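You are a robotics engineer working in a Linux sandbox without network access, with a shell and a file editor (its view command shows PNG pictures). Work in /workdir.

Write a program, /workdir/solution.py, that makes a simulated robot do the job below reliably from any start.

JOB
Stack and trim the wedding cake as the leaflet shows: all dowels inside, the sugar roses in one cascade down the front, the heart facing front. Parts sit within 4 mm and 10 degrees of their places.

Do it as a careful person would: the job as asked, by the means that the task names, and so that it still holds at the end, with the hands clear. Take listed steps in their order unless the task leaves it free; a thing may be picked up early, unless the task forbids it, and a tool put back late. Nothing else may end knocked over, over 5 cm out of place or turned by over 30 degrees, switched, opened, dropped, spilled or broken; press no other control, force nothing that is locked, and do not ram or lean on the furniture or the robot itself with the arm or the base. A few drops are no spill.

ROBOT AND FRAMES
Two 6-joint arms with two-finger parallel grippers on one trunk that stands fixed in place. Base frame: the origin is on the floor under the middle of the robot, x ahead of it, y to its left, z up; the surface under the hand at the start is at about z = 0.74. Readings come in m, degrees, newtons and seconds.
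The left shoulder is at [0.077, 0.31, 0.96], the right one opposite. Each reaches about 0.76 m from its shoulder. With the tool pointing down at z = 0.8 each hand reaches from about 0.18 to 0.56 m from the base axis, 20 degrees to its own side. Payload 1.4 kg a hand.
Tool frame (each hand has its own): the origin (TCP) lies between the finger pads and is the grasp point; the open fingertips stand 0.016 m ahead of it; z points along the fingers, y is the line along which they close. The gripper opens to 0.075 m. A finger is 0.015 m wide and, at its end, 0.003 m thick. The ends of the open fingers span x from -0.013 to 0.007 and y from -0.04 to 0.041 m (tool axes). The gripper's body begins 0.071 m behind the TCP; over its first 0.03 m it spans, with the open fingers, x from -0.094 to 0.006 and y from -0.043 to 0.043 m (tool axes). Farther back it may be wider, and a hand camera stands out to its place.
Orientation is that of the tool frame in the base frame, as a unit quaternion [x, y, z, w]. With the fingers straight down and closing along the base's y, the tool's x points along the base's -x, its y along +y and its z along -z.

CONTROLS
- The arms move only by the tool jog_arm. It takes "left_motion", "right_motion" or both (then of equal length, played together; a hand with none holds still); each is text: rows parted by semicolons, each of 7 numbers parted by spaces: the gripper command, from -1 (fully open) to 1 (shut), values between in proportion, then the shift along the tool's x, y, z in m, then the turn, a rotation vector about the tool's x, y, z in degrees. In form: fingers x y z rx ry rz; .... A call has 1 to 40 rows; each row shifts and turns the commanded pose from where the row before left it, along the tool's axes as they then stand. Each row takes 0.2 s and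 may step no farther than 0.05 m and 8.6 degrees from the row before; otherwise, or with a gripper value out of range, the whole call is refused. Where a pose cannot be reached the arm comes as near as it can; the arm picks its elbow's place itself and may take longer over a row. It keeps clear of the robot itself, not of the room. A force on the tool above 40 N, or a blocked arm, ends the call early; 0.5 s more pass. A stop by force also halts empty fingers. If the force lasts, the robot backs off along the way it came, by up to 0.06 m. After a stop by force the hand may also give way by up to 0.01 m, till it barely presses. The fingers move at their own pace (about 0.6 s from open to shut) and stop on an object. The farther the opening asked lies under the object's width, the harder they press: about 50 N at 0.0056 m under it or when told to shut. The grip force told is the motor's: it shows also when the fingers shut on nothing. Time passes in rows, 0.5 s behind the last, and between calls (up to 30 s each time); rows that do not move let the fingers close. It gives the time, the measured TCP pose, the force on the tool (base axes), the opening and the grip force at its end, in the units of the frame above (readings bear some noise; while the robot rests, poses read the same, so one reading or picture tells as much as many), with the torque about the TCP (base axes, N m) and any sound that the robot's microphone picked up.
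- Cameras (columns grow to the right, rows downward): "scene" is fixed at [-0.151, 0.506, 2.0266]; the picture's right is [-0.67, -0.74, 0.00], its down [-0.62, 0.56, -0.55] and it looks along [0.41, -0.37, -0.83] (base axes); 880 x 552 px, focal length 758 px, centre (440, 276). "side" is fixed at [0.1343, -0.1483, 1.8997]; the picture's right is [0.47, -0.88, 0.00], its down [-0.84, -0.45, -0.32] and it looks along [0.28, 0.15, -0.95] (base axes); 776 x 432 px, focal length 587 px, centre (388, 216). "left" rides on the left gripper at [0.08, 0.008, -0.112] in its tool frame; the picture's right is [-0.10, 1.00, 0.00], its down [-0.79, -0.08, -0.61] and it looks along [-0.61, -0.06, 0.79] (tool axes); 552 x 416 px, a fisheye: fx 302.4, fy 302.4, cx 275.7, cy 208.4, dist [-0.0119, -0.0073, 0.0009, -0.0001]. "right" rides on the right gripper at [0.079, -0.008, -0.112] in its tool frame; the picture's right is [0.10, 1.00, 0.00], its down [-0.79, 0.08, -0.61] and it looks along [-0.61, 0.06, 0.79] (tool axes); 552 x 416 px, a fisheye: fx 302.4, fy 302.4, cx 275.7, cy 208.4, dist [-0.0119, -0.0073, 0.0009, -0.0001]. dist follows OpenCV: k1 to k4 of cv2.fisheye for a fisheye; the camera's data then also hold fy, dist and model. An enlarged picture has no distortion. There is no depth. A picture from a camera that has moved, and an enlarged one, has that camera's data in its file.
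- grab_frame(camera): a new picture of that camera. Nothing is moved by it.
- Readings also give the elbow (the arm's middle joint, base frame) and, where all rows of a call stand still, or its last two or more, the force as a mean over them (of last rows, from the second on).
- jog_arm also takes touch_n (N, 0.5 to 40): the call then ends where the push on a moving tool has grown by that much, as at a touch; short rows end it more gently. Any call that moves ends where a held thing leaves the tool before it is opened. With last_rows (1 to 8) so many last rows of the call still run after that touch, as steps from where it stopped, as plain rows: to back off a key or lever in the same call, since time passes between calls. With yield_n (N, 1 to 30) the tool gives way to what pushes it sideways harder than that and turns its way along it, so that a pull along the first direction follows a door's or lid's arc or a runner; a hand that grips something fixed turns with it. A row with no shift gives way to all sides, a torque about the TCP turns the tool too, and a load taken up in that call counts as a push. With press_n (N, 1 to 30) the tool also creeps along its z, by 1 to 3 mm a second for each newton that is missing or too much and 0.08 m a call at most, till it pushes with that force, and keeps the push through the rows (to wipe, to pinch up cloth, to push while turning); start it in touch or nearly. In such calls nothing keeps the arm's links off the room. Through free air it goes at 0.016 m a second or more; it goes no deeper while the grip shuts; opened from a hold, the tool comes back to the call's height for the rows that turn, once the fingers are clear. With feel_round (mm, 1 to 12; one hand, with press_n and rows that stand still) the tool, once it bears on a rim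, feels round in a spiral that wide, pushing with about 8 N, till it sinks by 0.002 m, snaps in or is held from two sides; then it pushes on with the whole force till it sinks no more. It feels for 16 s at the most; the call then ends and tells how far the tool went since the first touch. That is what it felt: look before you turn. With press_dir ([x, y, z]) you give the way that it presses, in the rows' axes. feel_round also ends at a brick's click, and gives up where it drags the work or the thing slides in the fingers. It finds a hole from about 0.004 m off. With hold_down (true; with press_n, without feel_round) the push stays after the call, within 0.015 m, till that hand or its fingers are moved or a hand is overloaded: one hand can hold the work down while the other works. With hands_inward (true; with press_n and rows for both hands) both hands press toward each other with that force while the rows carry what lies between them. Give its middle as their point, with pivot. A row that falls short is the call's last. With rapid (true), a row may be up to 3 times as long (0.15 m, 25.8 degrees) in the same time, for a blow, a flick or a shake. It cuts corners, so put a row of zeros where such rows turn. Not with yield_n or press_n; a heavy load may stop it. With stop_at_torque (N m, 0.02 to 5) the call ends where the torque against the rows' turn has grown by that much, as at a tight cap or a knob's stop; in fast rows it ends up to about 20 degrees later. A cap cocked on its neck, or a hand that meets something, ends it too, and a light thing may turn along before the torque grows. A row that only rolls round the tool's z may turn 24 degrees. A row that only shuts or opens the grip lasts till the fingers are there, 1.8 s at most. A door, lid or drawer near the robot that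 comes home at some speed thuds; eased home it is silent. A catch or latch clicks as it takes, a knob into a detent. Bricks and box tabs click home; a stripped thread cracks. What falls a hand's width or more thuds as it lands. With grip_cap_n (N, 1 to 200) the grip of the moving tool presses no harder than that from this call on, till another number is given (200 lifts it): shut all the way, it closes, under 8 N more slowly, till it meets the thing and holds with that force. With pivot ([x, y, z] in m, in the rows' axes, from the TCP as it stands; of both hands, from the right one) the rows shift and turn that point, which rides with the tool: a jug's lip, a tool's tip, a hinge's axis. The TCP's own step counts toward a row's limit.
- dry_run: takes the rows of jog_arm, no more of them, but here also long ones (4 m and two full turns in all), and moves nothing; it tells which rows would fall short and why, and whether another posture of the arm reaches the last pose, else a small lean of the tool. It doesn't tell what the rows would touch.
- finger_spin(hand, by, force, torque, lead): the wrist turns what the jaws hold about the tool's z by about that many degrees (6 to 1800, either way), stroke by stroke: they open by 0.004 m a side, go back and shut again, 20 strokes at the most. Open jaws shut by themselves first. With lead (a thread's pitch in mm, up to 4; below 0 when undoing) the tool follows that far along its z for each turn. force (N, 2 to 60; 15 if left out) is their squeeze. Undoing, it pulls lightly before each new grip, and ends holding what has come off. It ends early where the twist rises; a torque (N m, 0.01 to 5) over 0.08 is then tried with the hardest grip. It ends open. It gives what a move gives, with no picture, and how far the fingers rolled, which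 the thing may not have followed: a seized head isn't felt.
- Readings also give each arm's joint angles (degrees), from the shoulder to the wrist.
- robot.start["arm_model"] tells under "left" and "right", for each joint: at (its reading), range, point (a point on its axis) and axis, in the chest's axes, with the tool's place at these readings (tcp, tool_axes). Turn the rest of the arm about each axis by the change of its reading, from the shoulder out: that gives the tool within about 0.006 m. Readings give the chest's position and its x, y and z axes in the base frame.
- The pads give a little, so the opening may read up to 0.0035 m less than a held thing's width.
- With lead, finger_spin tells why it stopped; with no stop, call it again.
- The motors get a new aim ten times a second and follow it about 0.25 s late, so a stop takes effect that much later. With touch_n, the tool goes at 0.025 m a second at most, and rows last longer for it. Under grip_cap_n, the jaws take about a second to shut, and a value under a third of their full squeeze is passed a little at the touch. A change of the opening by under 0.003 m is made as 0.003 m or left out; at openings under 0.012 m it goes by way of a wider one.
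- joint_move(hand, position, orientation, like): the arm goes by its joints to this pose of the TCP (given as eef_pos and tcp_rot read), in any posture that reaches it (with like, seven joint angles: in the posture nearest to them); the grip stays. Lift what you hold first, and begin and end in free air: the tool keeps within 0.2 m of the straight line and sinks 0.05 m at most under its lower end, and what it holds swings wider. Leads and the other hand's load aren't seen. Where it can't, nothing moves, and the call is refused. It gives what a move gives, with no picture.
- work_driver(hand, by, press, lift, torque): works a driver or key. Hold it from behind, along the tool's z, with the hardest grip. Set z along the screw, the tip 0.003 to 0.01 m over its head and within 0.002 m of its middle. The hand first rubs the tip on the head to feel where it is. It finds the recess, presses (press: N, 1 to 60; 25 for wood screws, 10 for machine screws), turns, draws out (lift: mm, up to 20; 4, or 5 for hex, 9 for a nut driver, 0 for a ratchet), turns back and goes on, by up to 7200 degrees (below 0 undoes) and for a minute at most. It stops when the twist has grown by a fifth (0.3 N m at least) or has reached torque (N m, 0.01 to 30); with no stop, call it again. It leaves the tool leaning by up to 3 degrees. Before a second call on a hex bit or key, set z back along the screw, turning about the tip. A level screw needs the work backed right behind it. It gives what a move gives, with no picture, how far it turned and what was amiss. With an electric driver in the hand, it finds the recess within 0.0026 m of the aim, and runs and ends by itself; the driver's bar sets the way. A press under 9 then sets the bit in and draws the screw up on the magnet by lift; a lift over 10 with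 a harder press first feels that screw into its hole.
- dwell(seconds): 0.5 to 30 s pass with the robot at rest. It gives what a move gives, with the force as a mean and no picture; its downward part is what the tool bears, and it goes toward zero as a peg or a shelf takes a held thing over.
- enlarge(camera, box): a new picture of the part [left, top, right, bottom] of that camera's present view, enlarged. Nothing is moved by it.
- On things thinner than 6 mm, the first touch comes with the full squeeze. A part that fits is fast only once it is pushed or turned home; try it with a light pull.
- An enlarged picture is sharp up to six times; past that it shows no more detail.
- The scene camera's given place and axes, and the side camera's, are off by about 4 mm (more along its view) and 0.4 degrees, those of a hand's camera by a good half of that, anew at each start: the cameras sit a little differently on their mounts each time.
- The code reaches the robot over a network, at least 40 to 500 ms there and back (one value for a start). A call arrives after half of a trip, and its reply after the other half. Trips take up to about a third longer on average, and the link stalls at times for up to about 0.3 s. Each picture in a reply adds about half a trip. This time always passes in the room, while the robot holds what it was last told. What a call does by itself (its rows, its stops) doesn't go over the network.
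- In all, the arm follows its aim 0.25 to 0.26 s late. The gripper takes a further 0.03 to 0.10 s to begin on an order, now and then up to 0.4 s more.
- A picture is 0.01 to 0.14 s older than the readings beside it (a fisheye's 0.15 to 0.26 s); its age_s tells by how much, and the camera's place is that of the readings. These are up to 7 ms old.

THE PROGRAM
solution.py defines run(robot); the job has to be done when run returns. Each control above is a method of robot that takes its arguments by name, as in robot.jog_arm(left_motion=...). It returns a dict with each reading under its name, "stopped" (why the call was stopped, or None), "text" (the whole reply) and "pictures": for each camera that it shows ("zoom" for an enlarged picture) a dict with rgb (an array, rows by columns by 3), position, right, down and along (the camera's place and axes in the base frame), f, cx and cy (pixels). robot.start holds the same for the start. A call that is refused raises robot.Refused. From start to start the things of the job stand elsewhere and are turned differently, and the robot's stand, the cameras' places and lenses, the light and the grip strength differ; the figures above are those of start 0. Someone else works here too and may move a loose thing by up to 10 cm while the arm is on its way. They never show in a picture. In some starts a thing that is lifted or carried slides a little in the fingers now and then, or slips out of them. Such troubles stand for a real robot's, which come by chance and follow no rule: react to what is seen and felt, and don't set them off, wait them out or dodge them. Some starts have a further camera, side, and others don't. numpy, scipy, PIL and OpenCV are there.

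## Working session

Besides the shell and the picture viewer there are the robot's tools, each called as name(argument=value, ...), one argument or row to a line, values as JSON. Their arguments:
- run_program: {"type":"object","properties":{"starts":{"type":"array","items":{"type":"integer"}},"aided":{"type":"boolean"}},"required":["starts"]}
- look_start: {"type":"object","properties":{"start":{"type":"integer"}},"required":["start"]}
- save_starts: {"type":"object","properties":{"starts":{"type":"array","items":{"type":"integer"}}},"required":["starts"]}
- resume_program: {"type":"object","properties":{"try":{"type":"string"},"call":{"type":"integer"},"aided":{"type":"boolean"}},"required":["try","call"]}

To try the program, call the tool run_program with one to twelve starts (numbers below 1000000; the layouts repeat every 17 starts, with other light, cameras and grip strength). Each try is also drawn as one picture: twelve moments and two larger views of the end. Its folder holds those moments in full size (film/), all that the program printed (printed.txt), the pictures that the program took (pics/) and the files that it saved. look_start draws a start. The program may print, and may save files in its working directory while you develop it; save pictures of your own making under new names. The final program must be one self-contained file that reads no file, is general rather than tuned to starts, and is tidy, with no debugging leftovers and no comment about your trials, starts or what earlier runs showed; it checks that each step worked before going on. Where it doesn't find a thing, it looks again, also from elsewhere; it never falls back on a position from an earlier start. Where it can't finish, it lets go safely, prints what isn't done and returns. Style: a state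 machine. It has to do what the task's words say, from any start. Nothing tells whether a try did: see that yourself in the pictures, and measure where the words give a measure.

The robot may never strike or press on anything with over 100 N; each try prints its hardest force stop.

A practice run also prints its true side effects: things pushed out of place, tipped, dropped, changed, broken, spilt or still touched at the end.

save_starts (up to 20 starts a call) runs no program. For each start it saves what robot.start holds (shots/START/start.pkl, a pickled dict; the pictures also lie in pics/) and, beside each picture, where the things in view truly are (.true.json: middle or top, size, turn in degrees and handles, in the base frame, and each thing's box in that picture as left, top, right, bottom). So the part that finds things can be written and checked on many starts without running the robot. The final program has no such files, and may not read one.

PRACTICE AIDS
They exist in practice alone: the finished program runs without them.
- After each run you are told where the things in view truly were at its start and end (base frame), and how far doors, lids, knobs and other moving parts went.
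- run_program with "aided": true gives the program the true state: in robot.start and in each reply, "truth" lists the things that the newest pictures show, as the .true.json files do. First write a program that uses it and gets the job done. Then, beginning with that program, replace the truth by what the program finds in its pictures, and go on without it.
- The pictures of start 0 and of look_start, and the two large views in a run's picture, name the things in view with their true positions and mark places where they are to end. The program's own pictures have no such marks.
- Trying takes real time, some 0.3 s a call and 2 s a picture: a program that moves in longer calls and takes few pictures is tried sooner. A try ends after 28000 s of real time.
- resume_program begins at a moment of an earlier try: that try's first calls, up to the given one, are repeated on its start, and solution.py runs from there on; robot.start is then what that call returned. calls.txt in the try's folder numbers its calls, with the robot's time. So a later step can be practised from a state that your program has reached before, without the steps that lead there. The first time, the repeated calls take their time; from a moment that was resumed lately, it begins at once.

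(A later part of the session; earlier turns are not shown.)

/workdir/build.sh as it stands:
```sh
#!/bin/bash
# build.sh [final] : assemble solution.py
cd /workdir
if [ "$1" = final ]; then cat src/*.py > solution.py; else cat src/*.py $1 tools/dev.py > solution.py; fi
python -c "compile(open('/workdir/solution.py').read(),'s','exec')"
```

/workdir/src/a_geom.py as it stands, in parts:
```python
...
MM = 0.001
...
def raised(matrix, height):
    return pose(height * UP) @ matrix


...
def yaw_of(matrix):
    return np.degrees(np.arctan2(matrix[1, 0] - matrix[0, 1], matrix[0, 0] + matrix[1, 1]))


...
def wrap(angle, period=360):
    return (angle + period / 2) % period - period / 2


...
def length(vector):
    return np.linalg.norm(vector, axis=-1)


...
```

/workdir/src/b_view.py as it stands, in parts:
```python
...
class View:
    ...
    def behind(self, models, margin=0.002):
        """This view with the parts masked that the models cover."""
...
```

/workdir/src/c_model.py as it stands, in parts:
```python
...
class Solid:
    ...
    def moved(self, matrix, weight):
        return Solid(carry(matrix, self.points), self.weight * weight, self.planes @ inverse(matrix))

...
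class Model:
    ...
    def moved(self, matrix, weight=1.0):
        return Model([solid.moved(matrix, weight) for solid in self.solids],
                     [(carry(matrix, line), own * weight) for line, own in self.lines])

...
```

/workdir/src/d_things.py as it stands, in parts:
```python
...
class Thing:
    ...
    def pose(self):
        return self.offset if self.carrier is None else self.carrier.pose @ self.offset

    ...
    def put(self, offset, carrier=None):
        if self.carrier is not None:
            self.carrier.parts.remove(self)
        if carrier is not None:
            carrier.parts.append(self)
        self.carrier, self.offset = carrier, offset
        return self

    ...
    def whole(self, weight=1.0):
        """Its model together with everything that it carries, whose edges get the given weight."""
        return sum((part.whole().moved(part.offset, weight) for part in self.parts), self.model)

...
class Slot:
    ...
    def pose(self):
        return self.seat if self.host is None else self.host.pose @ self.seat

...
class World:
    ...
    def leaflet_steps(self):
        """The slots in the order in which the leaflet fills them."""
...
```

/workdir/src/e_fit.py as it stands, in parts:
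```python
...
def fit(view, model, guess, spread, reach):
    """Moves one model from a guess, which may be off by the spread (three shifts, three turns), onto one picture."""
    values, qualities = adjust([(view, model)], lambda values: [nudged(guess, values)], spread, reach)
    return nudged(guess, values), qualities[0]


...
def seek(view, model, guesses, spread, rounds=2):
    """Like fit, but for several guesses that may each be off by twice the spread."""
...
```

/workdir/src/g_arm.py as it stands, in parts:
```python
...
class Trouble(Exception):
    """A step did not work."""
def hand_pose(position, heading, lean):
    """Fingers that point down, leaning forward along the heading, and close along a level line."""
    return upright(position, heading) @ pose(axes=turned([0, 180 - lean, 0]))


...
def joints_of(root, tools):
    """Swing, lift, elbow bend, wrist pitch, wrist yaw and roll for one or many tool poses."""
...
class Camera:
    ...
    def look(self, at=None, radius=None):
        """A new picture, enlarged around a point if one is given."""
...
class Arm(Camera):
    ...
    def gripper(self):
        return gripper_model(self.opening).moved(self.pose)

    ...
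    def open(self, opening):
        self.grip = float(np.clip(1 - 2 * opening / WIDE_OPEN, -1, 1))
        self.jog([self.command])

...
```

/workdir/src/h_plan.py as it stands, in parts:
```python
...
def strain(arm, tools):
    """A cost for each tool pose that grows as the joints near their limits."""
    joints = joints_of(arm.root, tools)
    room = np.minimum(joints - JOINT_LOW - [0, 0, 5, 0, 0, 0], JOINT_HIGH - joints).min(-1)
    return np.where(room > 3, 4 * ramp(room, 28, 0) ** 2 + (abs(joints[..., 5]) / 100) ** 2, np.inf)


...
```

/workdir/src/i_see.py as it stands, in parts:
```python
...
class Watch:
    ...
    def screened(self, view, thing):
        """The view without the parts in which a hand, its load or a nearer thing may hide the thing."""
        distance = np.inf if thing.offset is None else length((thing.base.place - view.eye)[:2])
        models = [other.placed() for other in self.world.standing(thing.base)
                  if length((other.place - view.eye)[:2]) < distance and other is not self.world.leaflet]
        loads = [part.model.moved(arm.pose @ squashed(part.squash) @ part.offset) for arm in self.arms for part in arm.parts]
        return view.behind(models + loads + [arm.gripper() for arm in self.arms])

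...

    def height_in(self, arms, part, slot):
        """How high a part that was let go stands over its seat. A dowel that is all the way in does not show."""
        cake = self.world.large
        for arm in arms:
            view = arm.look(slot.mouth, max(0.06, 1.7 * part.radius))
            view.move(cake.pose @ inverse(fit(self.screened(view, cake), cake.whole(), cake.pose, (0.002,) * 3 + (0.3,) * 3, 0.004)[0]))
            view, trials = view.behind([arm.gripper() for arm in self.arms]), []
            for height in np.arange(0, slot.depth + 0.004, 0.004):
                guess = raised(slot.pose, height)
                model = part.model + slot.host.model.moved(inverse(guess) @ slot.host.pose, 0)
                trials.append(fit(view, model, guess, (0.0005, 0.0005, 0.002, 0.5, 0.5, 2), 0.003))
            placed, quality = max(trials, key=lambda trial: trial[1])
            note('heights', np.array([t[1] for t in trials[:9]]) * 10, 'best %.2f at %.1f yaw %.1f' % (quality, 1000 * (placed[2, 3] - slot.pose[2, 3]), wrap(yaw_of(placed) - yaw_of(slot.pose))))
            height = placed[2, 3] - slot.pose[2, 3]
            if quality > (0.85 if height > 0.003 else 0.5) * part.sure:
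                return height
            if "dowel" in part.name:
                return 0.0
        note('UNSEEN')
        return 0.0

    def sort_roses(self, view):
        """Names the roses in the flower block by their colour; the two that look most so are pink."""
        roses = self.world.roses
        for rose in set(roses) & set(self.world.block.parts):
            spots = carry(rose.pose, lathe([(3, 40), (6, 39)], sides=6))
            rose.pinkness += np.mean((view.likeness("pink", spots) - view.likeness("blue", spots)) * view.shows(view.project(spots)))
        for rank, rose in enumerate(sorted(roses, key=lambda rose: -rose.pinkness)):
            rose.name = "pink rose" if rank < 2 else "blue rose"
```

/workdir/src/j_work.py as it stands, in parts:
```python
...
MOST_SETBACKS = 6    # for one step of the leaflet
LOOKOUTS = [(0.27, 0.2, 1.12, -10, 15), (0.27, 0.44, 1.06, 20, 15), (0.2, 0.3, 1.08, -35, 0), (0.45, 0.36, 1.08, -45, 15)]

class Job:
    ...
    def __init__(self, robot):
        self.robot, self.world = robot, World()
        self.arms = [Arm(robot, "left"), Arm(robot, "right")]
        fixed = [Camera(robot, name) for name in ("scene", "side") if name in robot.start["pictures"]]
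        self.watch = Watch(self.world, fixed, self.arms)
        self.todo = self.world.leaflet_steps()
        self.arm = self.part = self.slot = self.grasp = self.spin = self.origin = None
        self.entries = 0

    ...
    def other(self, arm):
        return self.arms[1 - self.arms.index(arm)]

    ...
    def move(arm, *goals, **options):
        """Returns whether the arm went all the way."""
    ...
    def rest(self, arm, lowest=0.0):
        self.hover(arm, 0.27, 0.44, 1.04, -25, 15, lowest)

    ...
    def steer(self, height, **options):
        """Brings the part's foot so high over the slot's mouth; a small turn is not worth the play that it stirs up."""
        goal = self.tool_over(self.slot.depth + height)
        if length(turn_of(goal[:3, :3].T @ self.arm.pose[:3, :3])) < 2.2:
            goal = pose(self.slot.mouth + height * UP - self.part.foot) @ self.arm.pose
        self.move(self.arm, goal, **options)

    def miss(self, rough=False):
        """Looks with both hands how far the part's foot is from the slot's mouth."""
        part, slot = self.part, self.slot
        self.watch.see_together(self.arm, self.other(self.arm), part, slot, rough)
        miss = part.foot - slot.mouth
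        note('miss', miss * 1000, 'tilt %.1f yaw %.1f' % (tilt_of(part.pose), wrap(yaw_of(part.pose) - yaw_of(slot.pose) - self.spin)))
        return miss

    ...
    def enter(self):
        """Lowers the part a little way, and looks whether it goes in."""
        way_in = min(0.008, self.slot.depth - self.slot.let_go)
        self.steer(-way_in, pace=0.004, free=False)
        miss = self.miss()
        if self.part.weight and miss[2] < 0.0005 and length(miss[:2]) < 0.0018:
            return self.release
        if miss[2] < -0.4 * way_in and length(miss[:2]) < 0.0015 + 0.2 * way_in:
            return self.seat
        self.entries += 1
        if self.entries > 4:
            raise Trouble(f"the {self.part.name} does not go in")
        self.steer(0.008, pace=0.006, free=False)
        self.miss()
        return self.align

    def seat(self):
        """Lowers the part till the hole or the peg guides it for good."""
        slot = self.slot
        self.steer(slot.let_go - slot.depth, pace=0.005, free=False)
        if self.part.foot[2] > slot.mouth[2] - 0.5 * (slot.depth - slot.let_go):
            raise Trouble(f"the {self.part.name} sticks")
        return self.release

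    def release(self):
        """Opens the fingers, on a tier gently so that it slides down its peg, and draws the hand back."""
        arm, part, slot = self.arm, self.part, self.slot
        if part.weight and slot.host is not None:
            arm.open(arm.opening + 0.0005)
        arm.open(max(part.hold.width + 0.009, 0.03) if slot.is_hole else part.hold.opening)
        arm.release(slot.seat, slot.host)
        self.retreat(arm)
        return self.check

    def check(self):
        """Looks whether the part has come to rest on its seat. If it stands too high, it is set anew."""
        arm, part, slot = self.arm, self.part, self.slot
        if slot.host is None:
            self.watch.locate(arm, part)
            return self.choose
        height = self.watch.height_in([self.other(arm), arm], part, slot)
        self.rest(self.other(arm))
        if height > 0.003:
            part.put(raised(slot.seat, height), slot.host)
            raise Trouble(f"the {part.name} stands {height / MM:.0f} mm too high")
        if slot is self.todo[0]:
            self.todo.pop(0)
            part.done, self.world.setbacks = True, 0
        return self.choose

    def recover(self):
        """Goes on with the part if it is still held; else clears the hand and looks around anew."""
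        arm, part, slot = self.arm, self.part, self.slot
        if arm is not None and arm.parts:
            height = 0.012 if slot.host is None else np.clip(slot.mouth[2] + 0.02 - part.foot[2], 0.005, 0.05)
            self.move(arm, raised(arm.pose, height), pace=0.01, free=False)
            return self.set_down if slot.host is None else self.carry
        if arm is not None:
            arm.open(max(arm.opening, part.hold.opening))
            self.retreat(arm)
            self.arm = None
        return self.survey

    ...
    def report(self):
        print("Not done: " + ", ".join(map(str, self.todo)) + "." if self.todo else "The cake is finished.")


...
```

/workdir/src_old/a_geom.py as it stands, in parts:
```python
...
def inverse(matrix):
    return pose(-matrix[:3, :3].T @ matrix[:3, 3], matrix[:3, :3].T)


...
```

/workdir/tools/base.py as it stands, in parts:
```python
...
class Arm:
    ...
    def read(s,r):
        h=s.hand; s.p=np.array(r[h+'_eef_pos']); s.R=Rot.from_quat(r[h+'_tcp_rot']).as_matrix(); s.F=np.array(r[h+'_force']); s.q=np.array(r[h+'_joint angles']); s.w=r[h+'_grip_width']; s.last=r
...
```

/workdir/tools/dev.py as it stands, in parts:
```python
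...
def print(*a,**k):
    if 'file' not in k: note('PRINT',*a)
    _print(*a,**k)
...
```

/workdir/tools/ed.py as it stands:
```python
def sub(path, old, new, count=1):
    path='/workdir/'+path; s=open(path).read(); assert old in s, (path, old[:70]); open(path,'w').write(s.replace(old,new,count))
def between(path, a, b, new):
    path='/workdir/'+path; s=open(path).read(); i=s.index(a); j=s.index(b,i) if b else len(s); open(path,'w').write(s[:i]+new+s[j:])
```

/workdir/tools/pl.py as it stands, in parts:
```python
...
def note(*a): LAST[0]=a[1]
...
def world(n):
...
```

```bash
cd /workdir; mkdir -p src_old/v23; cp src/*.py src_old/v23/; python - <<'E'
import sys; sys.path.insert(0,'tools')
from ed import *
sub('src/j_work.py','LOOKOUTS = [(0.27, 0.2, 1.12, -10, 15), (0.27, 0.44, 1.06, 20, 15), (0.2, 0.3, 1.08, -35, 0), (0.45, 0.36, 1.08, -45, 15)]',
 'LOOKOUTS = [(0.3, 0.2, 1.08, -15, 25), (0.27, 0.44, 1.06, 20, 18), (0.22, 0.3, 1.04, -35, 14), (0.4, 0.38, 1.05, -40, 28)]')
sub('src/j_work.py','if miss[2] < -0.4 * way_in and length(miss[:2]) < 0.0015 + 0.2 * way_in:','if miss[2] < -0.5 * way_in and length(miss[:2]) < 0.0025:')
between('src/j_work.py','    def seat(self):','    def release(self):','''    def seat(self):
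        """Lowers the part till the hole or the peg guides it for good, and looks whether it has got so far."""
        way_in = self.slot.depth - self.slot.let_go
        self.steer(-way_in, pace=0.005, free=False)
        if self.miss()[2] > -0.6 * way_in:
            raise Trouble(f"the {self.part.name} sticks")
        return self.release

''')
between('src/j_work.py','        height = self.watch.height_in(','    def recover(self):','''        height = self.watch.height_in([self.other(arm), arm, *self.watch.fixed], part, slot)
        self.rest(self.other(arm))
        if height is None:
            self.rest(arm)
            height = self.watch.height_in([*self.watch.fixed, *self.arms], part, slot)
        if height is None and part.footprint is not None:
            part.put(None)
            raise Trouble(f"the {part.name} is not on its place")
        if height is not None and height > 0.003:
            part.put(raised(slot.seat, height), slot.host)
            raise Trouble(f"the {part.name} stands {height / MM:.0f} mm too high")
        if slot is self.todo[0]:
            self.missing += [slot] if height is None else []
            self.todo.pop(0)
            part.done, self.world.setbacks = True, 0
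        return self.choose

''')
sub('src/j_work.py','        self.todo = self.world.leaflet_steps()\n','        self.todo, self.missing = self.world.leaflet_steps(), []\n')
sub('src/j_work.py','''        print("Not done: " + ", ".join(map(str, self.todo)) + "." if self.todo else "The cake is finished.")''',
'''        left = ", ".join(map(str, self.missing + self.todo))
        print(f"Not done: {left}." if left else "The cake is finished.")''')
between('src/i_see.py','    def height_in(self','    def sort_roses','''    def height_in(self, cameras, part, slot):
        """How high a part that was let go stands over its seat, or None if none of the cameras sees it there.

        A dowel that is all the way in does not show.
        """
        cake = self.world.large
        for camera in cameras:
            view = camera.look(slot.mouth, max(0.06, 1.7 * part.radius))
            clear = self.screened(view, cake)
            placed, quality = fit(clear, cake.whole(), cake.pose, (0.002,) * 3 + (0.3,) * 3, 0.004)
            if quality < cake.sure:
                placed = max((placed, quality), seek(clear, cake.whole(), [cake.pose], (0.008,) * 3 + (1.0,) * 3), key=lambda trial: trial[1])[0]
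            view.move(cake.pose @ inverse(placed))
            view, trials = view.behind([arm.gripper() for arm in self.arms]), []
            for height in np.arange(0, slot.depth + 0.004, 0.004):
                guess = raised(slot.pose, height)
                model = part.model + slot.host.model.moved(inverse(guess) @ slot.host.pose, 0)
                trials.append(fit(view, model, guess, (0.0005, 0.0005, 0.002, 0.5, 0.5, 2), 0.003))
            placed, quality = max(trials, key=lambda trial: trial[1])
            note('heights', np.array([t[1] for t in trials[:9]]) * 10, 'best %.2f at %.1f yaw %.1f' % (quality, 1000 * (placed[2, 3] - slot.pose[2, 3]), wrap(yaw_of(placed) - yaw_of(slot.pose))), camera.name)
            height = placed[2, 3] - slot.pose[2, 3]
            if quality > (0.85 if height > 0.003 else 0.5) * part.sure:
                return height
            if "dowel" in part.name:
                return 0.0
        note('UNSEEN')
        return None

''')
E
./build.sh; python - <<'E'
import sys; sys.argv=['x']
exec(open('/workdir/tools/pl.py').read().split("if __name__=='__main__':\n  for")[0])
W,A=world(0); a=A[0]
for L in [(0.3, 0.2, 1.08, -15, 25), (0.27, 0.44, 1.06, 20, 18), (0.22, 0.3, 1.04, -35, 14), (0.4, 0.38, 1.05, -40, 28)]:
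    T=hand_pose(L[:3],*L[3:]); print(L,joints_of(a.root,T),strain(a,T))
E
```

```text
(0.3, 0.2, 1.08, -15, 25) [-24. -12.  79.  88.   4.  -8.] 1.3278746124336613
(0.27, 0.44, 1.06, 20, 18) [34. -8. 80. 91. -4. 14.] 1.909920005770144
(0.22, 0.3, 1.04, -35, 14) [ -0. -25.  95.  98.  -8.  34.] inf
(0.4, 0.38, 1.05, -40, 28) [ 19.  10.  64.  90. -24.  56.] 2.0302380520716845
```

```bash
cd /workdir; sed -i 's/(0.22, 0.3, 1.04, -35, 14)/(0.22, 0.3, 1.04, -35, 20)/' src/j_work.py; ./build.sh
```

```text
(no output)
```

run_program(
  starts=[110,113,115,116,117,118],
)

```text
start 110: the program ran to its end; ended at 1007 s after 682 calls; force stops 0; side effects: none; picture: runs/039_start110/film.png
truly, at the start (base frame, m): long dowel middle [0.595, 0.25, 0.786], turned -100.0 degrees; long dowel middle [0.586, 0.201, 0.786], turned -100.0 degrees; long dowel middle [0.577, 0.151, 0.786], turned -100.0 degrees; long dowel middle [0.569, 0.102, 0.786], turned -100.0 degrees; medium cake tier middle [0.339, 0.18, 0.786], turned -43.0 degrees; short dowel middle [0.542, 0.234, 0.777], turned -100.0 degrees; short dowel middle [0.533, 0.185, 0.777], turned -100.0 degrees; short dowel middle [0.524, 0.136, 0.777], turned -100.0 degrees; small cake tier middle [0.27, -0.43, 0.78], turned 175.0 degrees; blue sugar rose middle [0.482, -0.295, 0.775], turned -73.0 degrees; pink sugar rose middle [0.499, -0.353, 0.775], turned -73.0 degrees; blue sugar rose middle [0.516, -0.41, 0.775], turned -73.0 degrees; pink sugar rose middle [0.439, -0.339, 0.775], turned -73.0 degrees; blue sugar rose middle [0.456, -0.397, 0.775], turned -73.0 degrees; heart topper middle [0.567, -0.543, 0.78], turned 126.0 degrees; large cake tier middle [0.45, -0.1, 0.81], turned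 -90.0 degrees
truly, at the end (base frame, m): long dowel middle [0.418, -0.068, 0.812], turned -140.0 degrees; long dowel middle [0.482, -0.132, 0.812], turned -150.0 degrees; long dowel middle [0.417, -0.133, 0.812], turned -129.0 degrees; long dowel middle [0.483, -0.067, 0.812], turned -117.0 degrees; medium cake tier middle [0.45, -0.1, 0.896], turned -90.0 degrees; short dowel middle [0.435, -0.075, 0.883], turned -150.0 degrees; short dowel middle [0.435, -0.125, 0.883], turned -90.0 degrees; short dowel middle [0.48, -0.101, 0.883], turned -109.0 degrees; small cake tier middle [0.45, -0.1, 0.952], turned -180.0 degrees; blue sugar rose middle [0.413, -0.144, 0.909], turned -22.0 degrees; pink sugar rose middle [0.393, -0.107, 0.909], turned -61.0 degrees; blue sugar rose middle [0.401, -0.028, 0.847], turned -100.0 degrees; pink sugar rose middle [0.371, -0.061, 0.847], turned -91.0 degrees; blue sugar rose middle [0.362, -0.106, 0.847], turned -60.0 degrees; heart topper middle [0.451, -0.099, 1.008], turned -90.0 degrees; sugar flower block middle [0.473, -0.36, 0.754], turned -73.0 degrees
The cake is finished.

start 113: the program ran to its end; ended at 990 s after 730 calls; force stops 0; side effects: none; picture: runs/039_start113/film.png
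truly, at the start (base frame, m): long dowel middle [0.543, 0.22, 0.786], turned -62.0 degrees; long dowel middle [0.566, 0.176, 0.786], turned -62.0 degrees; long dowel middle [0.59, 0.132, 0.786], turned -62.0 degrees; long dowel middle [0.613, 0.088, 0.786], turned -62.0 degrees; medium cake tier middle [0.353, 0.223, 0.786], turned 117.0 degrees; short dowel middle [0.511, 0.175, 0.777], turned -62.0 degrees; short dowel middle [0.534, 0.131, 0.777], turned -62.0 degrees; short dowel middle [0.558, 0.087, 0.777], turned -62.0 degrees; small cake tier middle [0.324, -0.382, 0.78], turned 177.0 degrees; blue sugar rose middle [0.607, -0.285, 0.775], turned -88.0 degrees; pink sugar rose middle [0.608, -0.345, 0.775], turned -88.0 degrees; blue sugar rose middle [0.61, -0.405, 0.775], turned -88.0 degrees; pink sugar rose middle [0.553, -0.316, 0.775], turned -88.0 degrees; blue sugar rose middle [0.555, -0.376, 0.775], turned -88.0 degrees; heart topper middle [0.472, -0.432, 0.78], turned -93.0 degrees; sugar flower block middle [0.581, -0.345, 0.754], turned -88.0 degrees
truly, at the end (base frame, m): long dowel middle [0.417, -0.132, 0.812], turned -100.0 degrees; long dowel middle [0.418, -0.067, 0.812], turned -101.0 degrees; long dowel middle [0.483, -0.133, 0.812], turned -90.0 degrees; long dowel middle [0.483, -0.067, 0.812], turned -81.0 degrees; medium cake tier middle [0.45, -0.1, 0.896], turned -89.0 degrees; short dowel middle [0.478, -0.099, 0.883], turned -74.0 degrees; short dowel middle [0.435, -0.075, 0.883], turned -103.0 degrees; short dowel middle [0.436, -0.126, 0.883], turned -14.0 degrees; small cake tier middle [0.45, -0.1, 0.952], turned -89.0 degrees; blue sugar rose middle [0.401, -0.028, 0.847], turned -130.0 degrees; pink sugar rose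 middle [0.392, -0.107, 0.909], turned -69.0 degrees; blue sugar rose middle [0.414, -0.145, 0.909], turned -9.0 degrees; pink sugar rose middle [0.371, -0.061, 0.847], turned -110.0 degrees; blue sugar rose middle [0.362, -0.106, 0.847], turned -80.0 degrees; heart topper middle [0.45, -0.099, 1.008], turned 91.0 degrees; sugar flower block middle [0.579, -0.345, 0.754], turned -88.0 degrees
In step 'seat': the short dowel sticks.
The cake is finished.

start 115: the program ran to its end; ended at 360 s after 268 calls; force stops 0; side effects: none; picture: runs/039_start115/film.png
truly, at the start (base frame, m): long dowel middle [0.477, 0.302, 0.786], turned -79.0 degrees; long dowel middle [0.487, 0.253, 0.786], turned -79.0 degrees; long dowel middle [0.496, 0.204, 0.786], turned -79.0 degrees; long dowel middle [0.505, 0.155, 0.786], turned -79.0 degrees; medium cake tier middle [0.272, 0.156, 0.786], turned 89.0 degrees; short dowel middle [0.433, 0.269, 0.777], turned -79.0 degrees; short dowel middle [0.442, 0.22, 0.777], turned -79.0 degrees; short dowel middle [0.451, 0.17, 0.777], turned -79.0 degrees; small cake tier middle [0.396, -0.544, 0.78], turned -47.0 degrees; blue sugar rose middle [0.451, -0.249, 0.775], turned -99.0 degrees; pink sugar rose middle [0.441, -0.308, 0.775], turned -99.0 degrees; blue sugar rose middle [0.432, -0.367, 0.775], turned -99.0 degrees; pink sugar rose middle [0.393, -0.27, 0.775], turned -99.0 degrees; blue sugar rose middle [0.383, -0.329, 0.775], turned -99.0 degrees; heart topper middle [0.265, -0.412, 0.78], turned 87.0 degrees; large cake tier middle [0.4, -0.05, 0.81], turned -90.0 degrees
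truly, at the end (base frame, m): long dowel middle [0.432, -0.082, 0.809], turned -129.0 degrees; long dowel middle [0.432, -0.018, 0.809], turned -111.0 degrees; long dowel middle [0.368, -0.083, 0.809], turned -120.0 degrees; long dowel middle [0.367, -0.017, 0.809], turned -110.0 degrees; medium cake tier middle [0.379, -0.05, 0.908], turned -89.0 degrees; short dowel middle [0.433, 0.269, 0.777], turned -79.0 degrees; short dowel middle [0.442, 0.22, 0.777], turned -79.0 degrees; short dowel middle [0.451, 0.17, 0.777], turned -79.0 degrees; small cake tier middle [0.396, -0.544, 0.78], turned -47.0 degrees; blue sugar rose middle [0.451, -0.249, 0.775], turned -99.0 degrees; pink sugar rose middle [0.441, -0.308, 0.775], turned -99.0 degrees; blue sugar rose middle [0.432, -0.367, 0.775], turned -99.0 degrees; pink sugar rose middle [0.393, -0.27, 0.775], turned -99.0 degrees; blue sugar rose middle [0.383, -0.329, 0.775], turned -99.0 degrees; heart topper middle [0.265, -0.412, 0.78], turned 87.0 degrees; sugar flower block middle [0.415, -0.304, 0.754], turned -99.0 degrees
In step 'check': the medium tier is not on its place.
In step 'recover': the right arm cannot reach so far.
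In step 'recover': the right arm cannot reach so far.
In step 'recover': the right arm cannot reach so far.
In step 'recover': the right arm cannot reach so far.
In step 'recover': the right arm cannot reach so far.
In step 'recover': the right arm cannot reach so far.
Not done: medium tier on the large tier, short dowel on the medium tier, short dowel on the medium tier, short dowel on the medium tier, small tier on the medium tier, blue rose on the large tier, pink rose on the large tier, blue rose on the large tier, pink rose on the medium tier, blue rose on the medium tier, heart on the small tier.

start 116: the program ran to its end; ended at 622 s after 459 calls; force stops 0; side effects: none; picture: runs/039_start116/film.png
truly, at the start (base frame, m): long dowel middle [0.598, 0.313, 0.786], turned -97.0 degrees; long dowel middle [0.592, 0.263, 0.786], turned -97.0 degrees; long dowel middle [0.585, 0.213, 0.786], turned -97.0 degrees; long dowel middle [0.579, 0.164, 0.786], turned -97.0 degrees; medium cake tier middle [0.352, 0.265, 0.786], turned 6.0 degrees; short dowel middle [0.545, 0.294, 0.777], turned -97.0 degrees; short dowel middle [0.539, 0.245, 0.777], turned -97.0 degrees; short dowel middle [0.532, 0.195, 0.777], turned -97.0 degrees; small cake tier middle [0.764, -0.307, 0.78], turned -170.0 degrees; blue sugar rose middle [0.557, -0.225, 0.775], turned -89.0 degrees; pink sugar rose middle [0.558, -0.285, 0.775], turned -89.0 degrees; blue sugar rose middle [0.559, -0.345, 0.775], turned -89.0 degrees; pink sugar rose middle [0.503, -0.256, 0.775], turned -89.0 degrees; blue sugar rose middle [0.504, -0.316, 0.775], turned -89.0 degrees; heart topper middle [0.414, -0.312, 0.78], turned 125.0 degrees; sugar flower block middle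 [0.531, -0.285, 0.754], turned -89.0 degrees
truly, at the end (base frame, m): long dowel middle [0.418, -0.082, 0.812], turned -149.0 degrees; long dowel middle [0.482, -0.017, 0.812], turned -132.0 degrees; long dowel middle [0.417, -0.017, 0.812], turned -133.0 degrees; long dowel middle [0.483, -0.082, 0.812], turned -134.0 degrees; medium cake tier middle [0.45, -0.05, 0.896], turned -90.0 degrees; short dowel middle [0.436, -0.024, 0.883], turned -165.0 degrees; short dowel middle [0.478, -0.05, 0.883], turned -120.0 degrees; short dowel middle [0.435, -0.075, 0.883], turned -158.0 degrees; small cake tier middle [0.763, -0.303, 0.78], turned -170.0 degrees; blue sugar rose middle [0.557, -0.225, 0.775], turned -89.0 degrees; pink sugar rose middle [0.558, -0.285, 0.775], turned -89.0 degrees; blue sugar rose middle [0.559, -0.345, 0.775], turned -89.0 degrees; pink sugar rose middle [0.503, -0.256, 0.775], turned -89.0 degrees; blue sugar rose middle [0.504, -0.316, 0.775], turned -89.0 degrees; heart topper middle [0.414, -0.312, 0.78], turned 125.0 degrees; sugar flower block middle [0.531, -0.285, 0.754], turned -89.0 degrees
In step 'carry': the large tier is not in sight.
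In step 'carry': the large tier is not in sight.
In step 'carry': the large tier is not in sight.
In step 'carry': the large tier is not in sight.
In step 'carry': the large tier is not in sight.
In step 'carry': the large tier is not in sight.
In step 'carry': the large tier is not in sight.
Not done: small tier on the medium tier, blue rose on the large tier, pink rose on the large tier, blue rose on the large tier, pink rose on the medium tier, blue rose on the medium tier, heart on the small tier.

start 117: the program ran to its end; ended at 1035 s after 957 calls; force stops 0; side effects: none; picture: runs/039_start117/film.png
truly, at the start (base frame, m): long dowel middle [0.555, 0.382, 0.786], turned -70.0 degrees; long dowel middle [0.572, 0.335, 0.786], turned -70.0 degrees; long dowel middle [0.588, 0.288, 0.786], turned -70.0 degrees; long dowel middle [0.605, 0.241, 0.786], turned -70.0 degrees; medium cake tier middle [0.373, 0.23, 0.786], turned -109.0 degrees; short dowel middle [0.516, 0.341, 0.777], turned -70.0 degrees; short dowel middle [0.533, 0.294, 0.777], turned -70.0 degrees; short dowel middle [0.55, 0.247, 0.777], turned -70.0 degrees; small cake tier middle [0.318, -0.101, 0.78], turned -5.0 degrees; blue sugar rose middle [0.491, -0.2, 0.775], turned -81.0 degrees; pink sugar rose middle [0.5, -0.26, 0.775], turned -81.0 degrees; blue sugar rose middle [0.51, -0.319, 0.775], turned -81.0 degrees; pink sugar rose middle [0.442, -0.239, 0.775], turned -81.0 degrees; blue sugar rose middle [0.452, -0.298, 0.775], turned -81.0 degrees; heart topper middle [0.575, -0.428, 0.78], turned 86.0 degrees; sugar flower block middle [0.474, -0.264, 0.754], turned -81.0 degrees
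truly, at the end (base frame, m): long dowel middle [0.533, -0.033, 0.812], turned -104.0 degrees; long dowel middle [0.533, 0.032, 0.812], turned -107.0 degrees; medium cake tier middle [0.5, 0.0, 0.896], turned -90.0 degrees; small cake tier middle [0.501, 0.001, 0.952], turned 1.0 degrees; blue sugar rose middle [0.451, 0.073, 0.847], turned -101.0 degrees; pink sugar rose middle [0.443, -0.005, 0.909], turned -80.0 degrees; blue sugar rose middle [0.583, -0.298, 0.751], turned 34.0 degrees; pink sugar rose middle [0.42, 0.039, 0.847], turned -61.0 degrees; blue sugar rose middle [0.412, -0.007, 0.847], turned -75.0 degrees; heart topper middle [0.575, -0.428, 0.78], turned 86.0 degrees; sugar flower block middle [0.473, -0.263, 0.754], turned -81.0 degrees; dowel block middle [0.555, 0.302, 0.754], turned -70.0 degrees
In step 'seat': the short dowel sticks.
In step 'seat': the short dowel is not seen over the cake.
In step 'enter': the short dowel is not seen over the cake.
In step 'seat': the blue rose is not seen over the cake.
In step 'enter': the blue rose does not go in.
In step 'align': the blue rose is not seen over the cake.
In step 'align': the blue rose is not seen over the cake.
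In step 'align': the blue rose is not seen over the cake.
In step 'align': the blue rose is not seen over the cake.
In step 'carry': the right arm does not get there.
In step 'carry': the right arm does not get there.
Not done: blue rose on the medium tier, heart on the small tier.

start 118: the program ran to its end; ended at 880 s after 664 calls; force stops 0; side effects: none; picture: runs/039_start118/film.png
truly, at the start (base frame, m): long dowel middle [0.562, 0.363, 0.786], turned -80.0 degrees; long dowel middle [0.571, 0.313, 0.786], turned -80.0 degrees; long dowel middle [0.58, 0.264, 0.786], turned -80.0 degrees; long dowel middle [0.588, 0.215, 0.786], turned -80.0 degrees; medium cake tier middle [0.382, 0.274, 0.786], turned 109.0 degrees; short dowel middle [0.517, 0.329, 0.777], turned -80.0 degrees; short dowel middle [0.526, 0.28, 0.777], turned -80.0 degrees; short dowel middle [0.535, 0.231, 0.777], turned -80.0 degrees; small cake tier middle [0.309, -0.422, 0.78], turned 128.0 degrees; blue sugar rose middle [0.551, -0.231, 0.775], turned -84.0 degrees; pink sugar rose middle [0.557, -0.291, 0.775], turned -84.0 degrees; blue sugar rose middle [0.563, -0.351, 0.775], turned -84.0 degrees; pink sugar rose middle [0.5, -0.267, 0.775], turned -84.0 degrees; blue sugar rose middle [0.506, -0.326, 0.775], turned -84.0 degrees; heart topper middle [0.357, -0.157, 0.78], turned -176.0 degrees; sugar flower block middle [0.53, -0.294, 0.754], turned -84.0 degrees
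truly, at the end (base frame, m): long dowel middle [0.483, -0.033, 0.812], turned -120.0 degrees; long dowel middle [0.418, 0.033, 0.812], turned -119.0 degrees; long dowel middle [0.483, 0.033, 0.812], turned -109.0 degrees; long dowel middle [0.418, -0.032, 0.812], turned -110.0 degrees; medium cake tier middle [0.45, 0.0, 0.896], turned -91.0 degrees; short dowel middle [0.436, 0.026, 0.883], turned -141.0 degrees; short dowel middle [0.479, -0.001, 0.883], turned -109.0 degrees; short dowel middle [0.435, -0.025, 0.883], turned -163.0 degrees; small cake tier middle [0.45, 0.0, 0.952], turned -92.0 degrees; blue sugar rose middle [0.401, 0.073, 0.847], turned -109.0 degrees; pink sugar rose middle [0.392, -0.006, 0.909], turned -79.0 degrees; blue sugar rose middle [0.362, -0.006, 0.847], turned -78.0 degrees; pink sugar rose middle [0.372, 0.038, 0.847], turned -108.0 degrees; blue sugar rose middle [0.411, -0.043, 0.909], turned -31.0 degrees; heart topper middle [0.45, 0.0, 1.008], turned 89.0 degrees; sugar flower block middle [0.528, -0.294, 0.754], turned -84.0 degrees
The cake is finished.
```

```bash
cd /workdir; python tools/sm.py 039_start115; awk '/plan medium/{c++} c>=1' runs/039_start115/log.txt | cut -c1-190 | head -120
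```

```text
# 039_start115
11 lod L [-0.9 0.6 -31.9] t0.6 y-2.0 n11 e1 q92/95/81/87 h0.62@0.9
64 lod L [-0.6 0.2 -29. ] t0.3 y-1.1 n6 e1 q95/97/82/86 h0.35@2.9
102 lod L [0.1 -0.1 -28.2] t0.7 y0.6 n5 e1 q93/93/84/87 h0.12@16.2
137 lod L [-0.1 0.4 -30.2] t0.1 y-0.2 n5 e1 q95/92/81/89 h0.62@0.9
172 met* R  n0 e0 q99/99/99/99 
202 met R [0. 0.3 -0.6] t0.2 y-0.4 n6 e1 q61/91/86/57 seek5 h0.12@21.4 h0.09@23.8 h0.08@18.1 h0.07@8.1 h0.08@22.7 h0.13@7.8 h0.17@4.4 h0.12@0.2 <262 In step 'check': the medium tier is not on its place.> <263 In step 'recover': the right arm cannot reach so far.> <264 In step 'recover': the right arm cannot reach so far.> <265 In step 'recover': the right arm cannot reach so far.> <266 In step 'recover': the right arm cannot reach so far.> <267 In step 'recover': the right arm cannot reach so far.> <268 In step 'recover': the right arm cannot reach so far.> <268 Not done: medium tier on the large tier, short dowel on the medium ti>
[172   210] plan medium tier False right 0.9 [133.7  24. ] 0
[172   210] ===== approach
[173   216]   go left 1 [ 270.  440. 1040.] [-25.  15.] err [ 1.3 -0.5 -0.2] 0.4 w 29.9
[174   223]   go right 6 [270.2 133.8 877. ] [133.7  24. ] err [1.8 1.  1.1] 0.1 w 75.0
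[175   223] locate right medium tier q 0.97 [ 0. -0.  0.] [ 0. -0.  0.] at [263.8 156.7 802. ] 179.6 corr [ -2.4 -11.   -4.9] [-1.7  2.2  3.1]
[175   223] ===== grip
[177   227]   go right 1 [263.8 156.7 847. ] [134.6  24. ] err [-0.   1.3  1.8] 0.4 w 33.7
[178   227] register right medium tier q 0.97 [-0.5  0.4  1.6] [ 0.  -0.1  0. ]
[179   229]   go right 1 [263.8 156.7 829. ] [134.6  24. ] err [ 0.6 -0.4  1.9] 0.2 w 33.7
[180   229] register right medium tier q 0.97 [ 0.1  0.1 -0.1] [-0.1  0.1  0.1]
[180   229] grasp miss [-3.1  0.1 -8.5]
[181   231]   go right 1 [263.8 156.7 822. ] [134.6  24. ] err [-1.1 -1.2  0. ] 0.1 w 33.7
[182   231] register right medium tier q 0.96 [-0.2  0.  -0.2] [ 0.1  0.  -0. ]
[182   231] grasp miss [ 0.1  1.5 -0.2]
[183   233] close right w 16.6 3.6
[185   235] close right w 15.6 1.4
[187   238] close right w 15.5 2.1
[189   241] close right w 15.2 3.7
[191   244] close right w 14.7 4.0
[193   247] close right w 14.4 4.5
[195   249] close right w 13.9 8.8
[197   252]   go right 1 [263.3 156.2 832.1] [134.4  23.7] err [-1.5 -3.6 -7.3] 0.9 w 13.4 F [-0.7 -1.  -7.7]
[197   252] ===== set_down
[198   258]   go right 3 [270.2 153.8 832.1] [14.8 23.7] err [-2.9 -2.9 -2.8] 0.8 w 13.4
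[199   260]   go right 1 [270.2 153.8 818.1] [14.8 23.7] err [-2.1 -2.9  3.5] 0.8 w 13.8 F [ 0.  -3.9  2.6]
[199   260] ===== release
[201   264]   go right 1 [221.8 141.2 856.3] [14.5 23.7] err [ 1.7  0.5 -0.4] 0.3 w 33.8
[201   264] ===== check
[202   264] locate right medium tier q 0.76 [ 0.1  0.  -0.1] [ 0.2 -0.   0.3] at [274.6 145.9 802. ] 63.5 corr [  0.1 -16.5  -0.4] [2.2 1.7 1.4]
[202   264] ===== choose
[202   264] plan medium tier True right 0.3 [108.5  24. ] 0
[202   264] ===== approach
[203   270]   go right 6 [274.6 125.9 877. ] [108.5  24. ] err [2.9 2.3 1.8] 0.4 w 33.8
[204   270] locate right medium tier q 0.78 [-0.  0. -0.] [ 0.  -0.1 -0. ] at [266.8 150.5 802. ] 63.6 corr [ -3.7 -17.3  -4.7] [-0.8  1.2  2.8]
[204   270] ===== grip
[206   273]   go right 1 [266.8 150.5 847. ] [108.6  24. ] err [0.  0.3 0.9] 0.5 w 33.8
[207   273] register right medium tier q 0.73 [-0.4  0.1  0.5] [-0.   0.  -0.1]
[208   275]   go right 1 [266.8 150.5 829. ] [108.6  24. ] err [-1.2 -1.5 -1.1] 0.1 w 33.8
[209   275] register right medium tier q 0.76 [ 0.2 -0.4  0.3] [0.2 0.1 0. ]
[209   275] grasp miss [-1.8  1.6 -5.3]
[210   277]   go right 1 [266.8 150.5 822. ] [108.6  24. ] err [-0.4 -0.7 -0.2] 0.3 w 33.8
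[211   277] register right medium tier q 0.77 [ 0.3 -0.2  0.2] [-0. -0. -0.]
[211   277] grasp miss [0.4 0.8 0.3]
[212   279] close right w 16.1 7.6
[214   282] close right w 14.7 2.9
[216   284] close right w 14.8 3.2
[218   286] close right w 14.8 2.8
[220   289] close right w 14.6 4.8
[222   292] close right w 14.3 5.1
[224   295] close right w 13.7 8.3
[226   299]   go right 1 [267.1 149.6 850.5] [108.6  24.1] err [-0.8 -3.  -4.3] 0.8 w 13.3 F [-0.4  0.6 -7.6]
[226   299] ===== carry
[227   304]   go right 6 [397.4 -51.9 985.5] [45.1 24.1] err [-0.6 -0.5  1. ] 0.5 w 13.3
[228   304] locate right large tier q 0.95 [-1.7 -6.4 -0.6] [0.8 0.5 1.1] at [398.  -51.3 850. ] 0.0 corr [-3.3 -8.4 -5.2] [0.6 1.7 3.3]
[229   305] post [0.  0.2 0.2 0.3] [-40.  45.]
[231   310]   go left 1 [266.2  48.3 984.2] [-40.  45.] err [ 0.8  0.1 -1.1] 0.2 w 75.0
[232   310] locate left large tier q 0.94 [ 3.5  3.9 -1.6] [ 0.6 -0.2  0.4] at [398.  -51.3 850. ] 0.0 corr [-8.7 -6.   3.3] [-0.1 -1.8  0.6]
[234   310] SEEK [7.  9.7 8.6 5.8] [7.1 9.7 8.6 5.7]
[234   310] see_together q [70 97 86 57] sq 0.810 off [-1.4 -1.4 21. ] lean 23.0 H [0.7 0.  1.7]
[234   310] miss [ 2.4  9.3 26. ] tilt 1.1 yaw 0.2
[235   313]   go right 1 [396.6 -52.7 975. ] [45.3 23. ] err [-0.7 -0.2  1. ] 0.3 w 13.3
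[237   313] see_together q [63 96 88 73] sq 0.823 off [-2.1 -2.4 22.6] lean 22.6 H [-0.8  0.4 -1.9]
[237   313] miss [-0.5 -1.4 13.2] tilt 0.7 yaw -1.8
[237   313] ===== align
[238   316]   go right 1 [395.9 -52.6 968.6] [43.7 22.1] err [-0.  -0.3 -2. ] 0.5 w 13.3
[240   316] SEEK [6.4 9.4 8.9 6.7] [6.3 9.4 8.9 6.8]
[240   316] see_together q [64 93 88 67] sq 0.827 off [-2.2 -2.7 23.1] lean 22.5 H [ 0.  -0.2  0. ]
[240   316] miss [ 0.8 -1.1  3. ] tilt 1.1 yaw -1.9
[241   318]   go right 1 [395.9 -52.3 969.2] [43.6 21.7] err [-1.8 -1.6 -1.4] 0.7 w 13.3
[243   318] SEEK [6.2 9.1 9.1 6.7] [6.2 9.2 9.1 6.6]
[243   318] see_together q [62 91 90 67] sq 0.829 off [-2.3 -2.8 23.5] lean 22.5 H [ 0. -0. -0.]
[243   318] miss [-2.6 -2.   2.1] tilt 1.6 yaw -1.6
[244   321]   go right 1 [395.7 -54.1 969.5] [45.5 22.5] err [-0.8  0.7 -1.1] 0.4 w 13.3
[246   321] SEEK [6.2 9.3 9.2 6.4] [6.2 9.3 9.2 6.4]
[246   321] see_together q [61 92 92 64] sq 0.829 off [-2.3 -2.8 23.7] lean 22.5 H [-0.   0.2  0. ]
[246   321] miss [-0.6  0.3  1.9] tilt 0.2 yaw -0.2
[246   321] ===== enter
[247   324]   go right 1 [395.3 -54.1 962.7] [45.4 22.6] err [0.4 0.2 2.2] 0.2 w 13.4 F [-0.1  1.3 -0.9]
[249   324] SEEK [6.2 9.5 9.  6.6] [5.9 9.5 9.  6.7]
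[249   324] see_together q [61 95 90 66] sq 0.832 off [-2.4 -2.9 23.9] lean 23.0 H [ 0.1 -0.1 -0. ]
[249   324] miss [ 0.   0.3 -0.6] tilt 0.2 yaw -0.4
[249   324] ===== release
[252   330]   go right 1 [ 366.7  -85.4 1003.1] [45.7 24.5] err [3.4 1.8 3.3] 1.2 w 34.2
[252   330] ===== check
[253   330] heights [1.  1.1 0.6 0.4 0.5 1.2 0.8 0.7 0.7] best 0.12 at 21.4 yaw 0.2 left
[254   330] heights [0.6 0.8 0.6 0.6 0.4 0.7 0.9 0.6 0.6] best 0.09 at 23.8 yaw 0.1 right
[255   330] heights [0.8 0.7 0.6 0.4 0.8 0.6 0.8 0.7 0.8] best 0.08 at 18.1 yaw -0.1 scene
[256   330] heights [0.5 0.6 0.7 0.7 0.6 0.5 0.5 0.5 0.4] best 0.07 at 8.1 yaw 0.1 side
[256   330] UNSEEN
[257   343]   go left 1 [ 270.  440. 1040.] [-25.  15.] err [ 0.6 -0.7  0.1] 0.3 w 75.0
[258   347]   go right 1 [ 270. -440. 1040.] [25. 15.] err [-1.8  2.2 -4.4] 0.7 w 34.2
[259   347] heights [0.8 0.7 0.7 0.7 0.7 0.7 0.8 0.5 0.7] best 0.08 at 22.7 yaw -0.1 scene
[260   347] heights [1.  1.2 1.3 1.  0.7 0.8 0.7 0.7 0.9] best 0.13 at 7.8 yaw -0.0 side
[261   347] heights [1.2 1.7 0.9 0.6 0.8 0.5 0.7 1.7 1.4] best 0.17 at 4.4 yaw 0.3 left
[262   347] heights [1.2 1.2 0.6 0.6 0.4 0.8 0.5 0.6 0.6] best 0.12 at 0.2 yaw 0.6 right
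[262   347] UNSEEN
[262   347] PRINT In step 'check': the medium tier is not on its place.
[262   347] ===== recover
[263   356] PRINT In step 'recover': the right arm cannot reach so far.
[263   356] ===== recover
[264   357] PRINT In step 'recover': the right arm cannot reach so far.
[264   357] ===== recover
[265   358] PRINT In step 'recover': the right arm cannot reach so far.
[265   358] ===== recover
[266   358] PRINT In step 'recover': the right arm cannot reach so far.
[266   358] ===== recover
[267   359] PRINT In step 'recover': the right arm cannot reach so far.
[267   359] ===== recover
[268   360] PRINT In step 'recover': the right arm cannot reach so far.
[268   360] ===== give_up
[268   360] ===== finish
[268   360] PRINT Not done: medium tier on the large tier, short dowel on the medium tier, short dowel on the medium tier, short dowel on the medium tier, small tier on the medium tier, blue
[268   360] cpu 40
```

View /workdir/runs/039_start115/film.png

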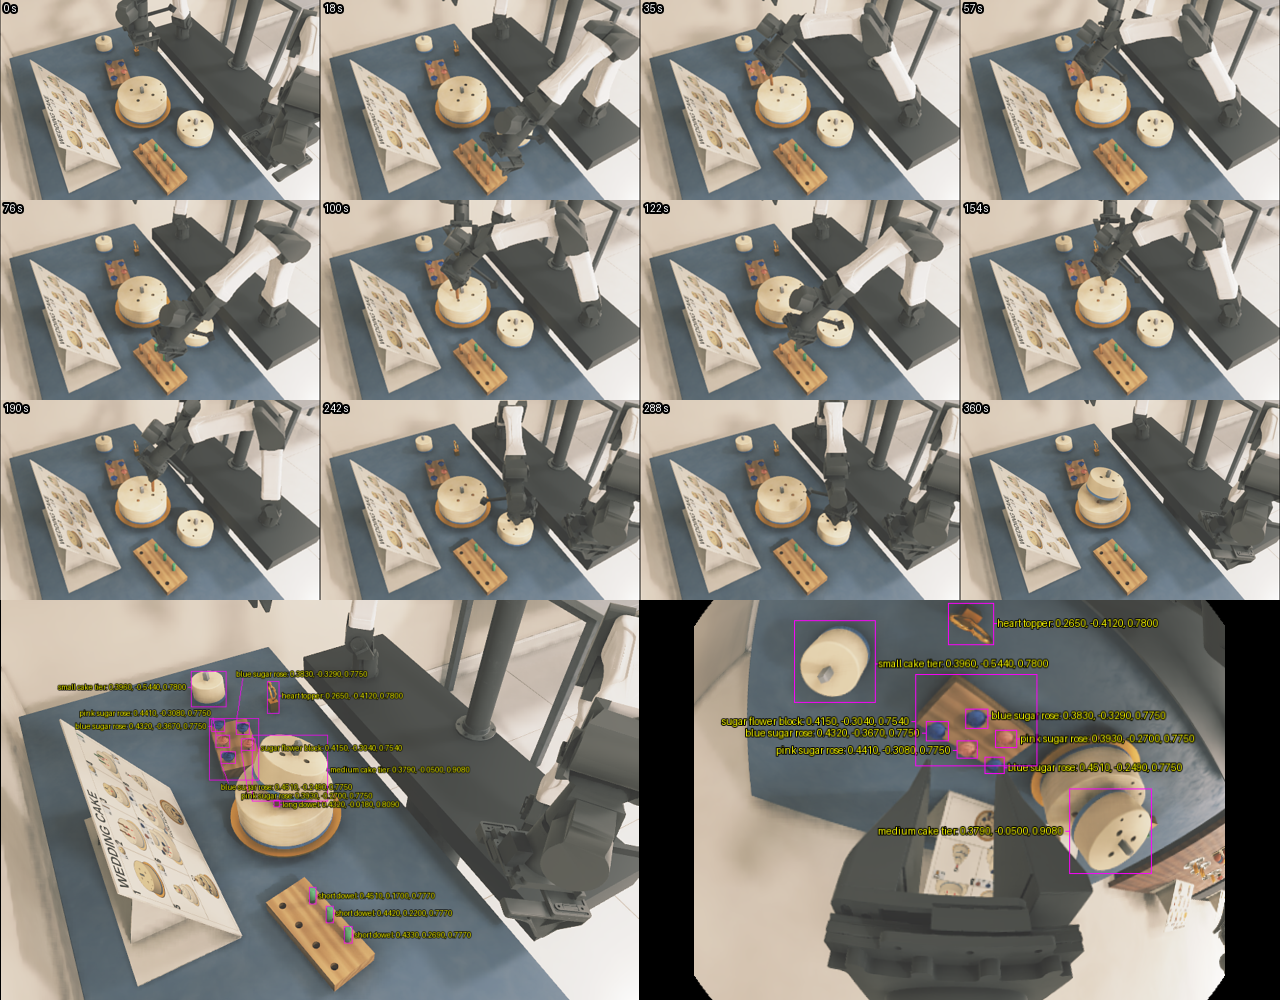

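```bash
cd /workdir; python tools/ovm.py 3 560 039_start115:202,211,248,249,253,254
```

```text
(no output)
```

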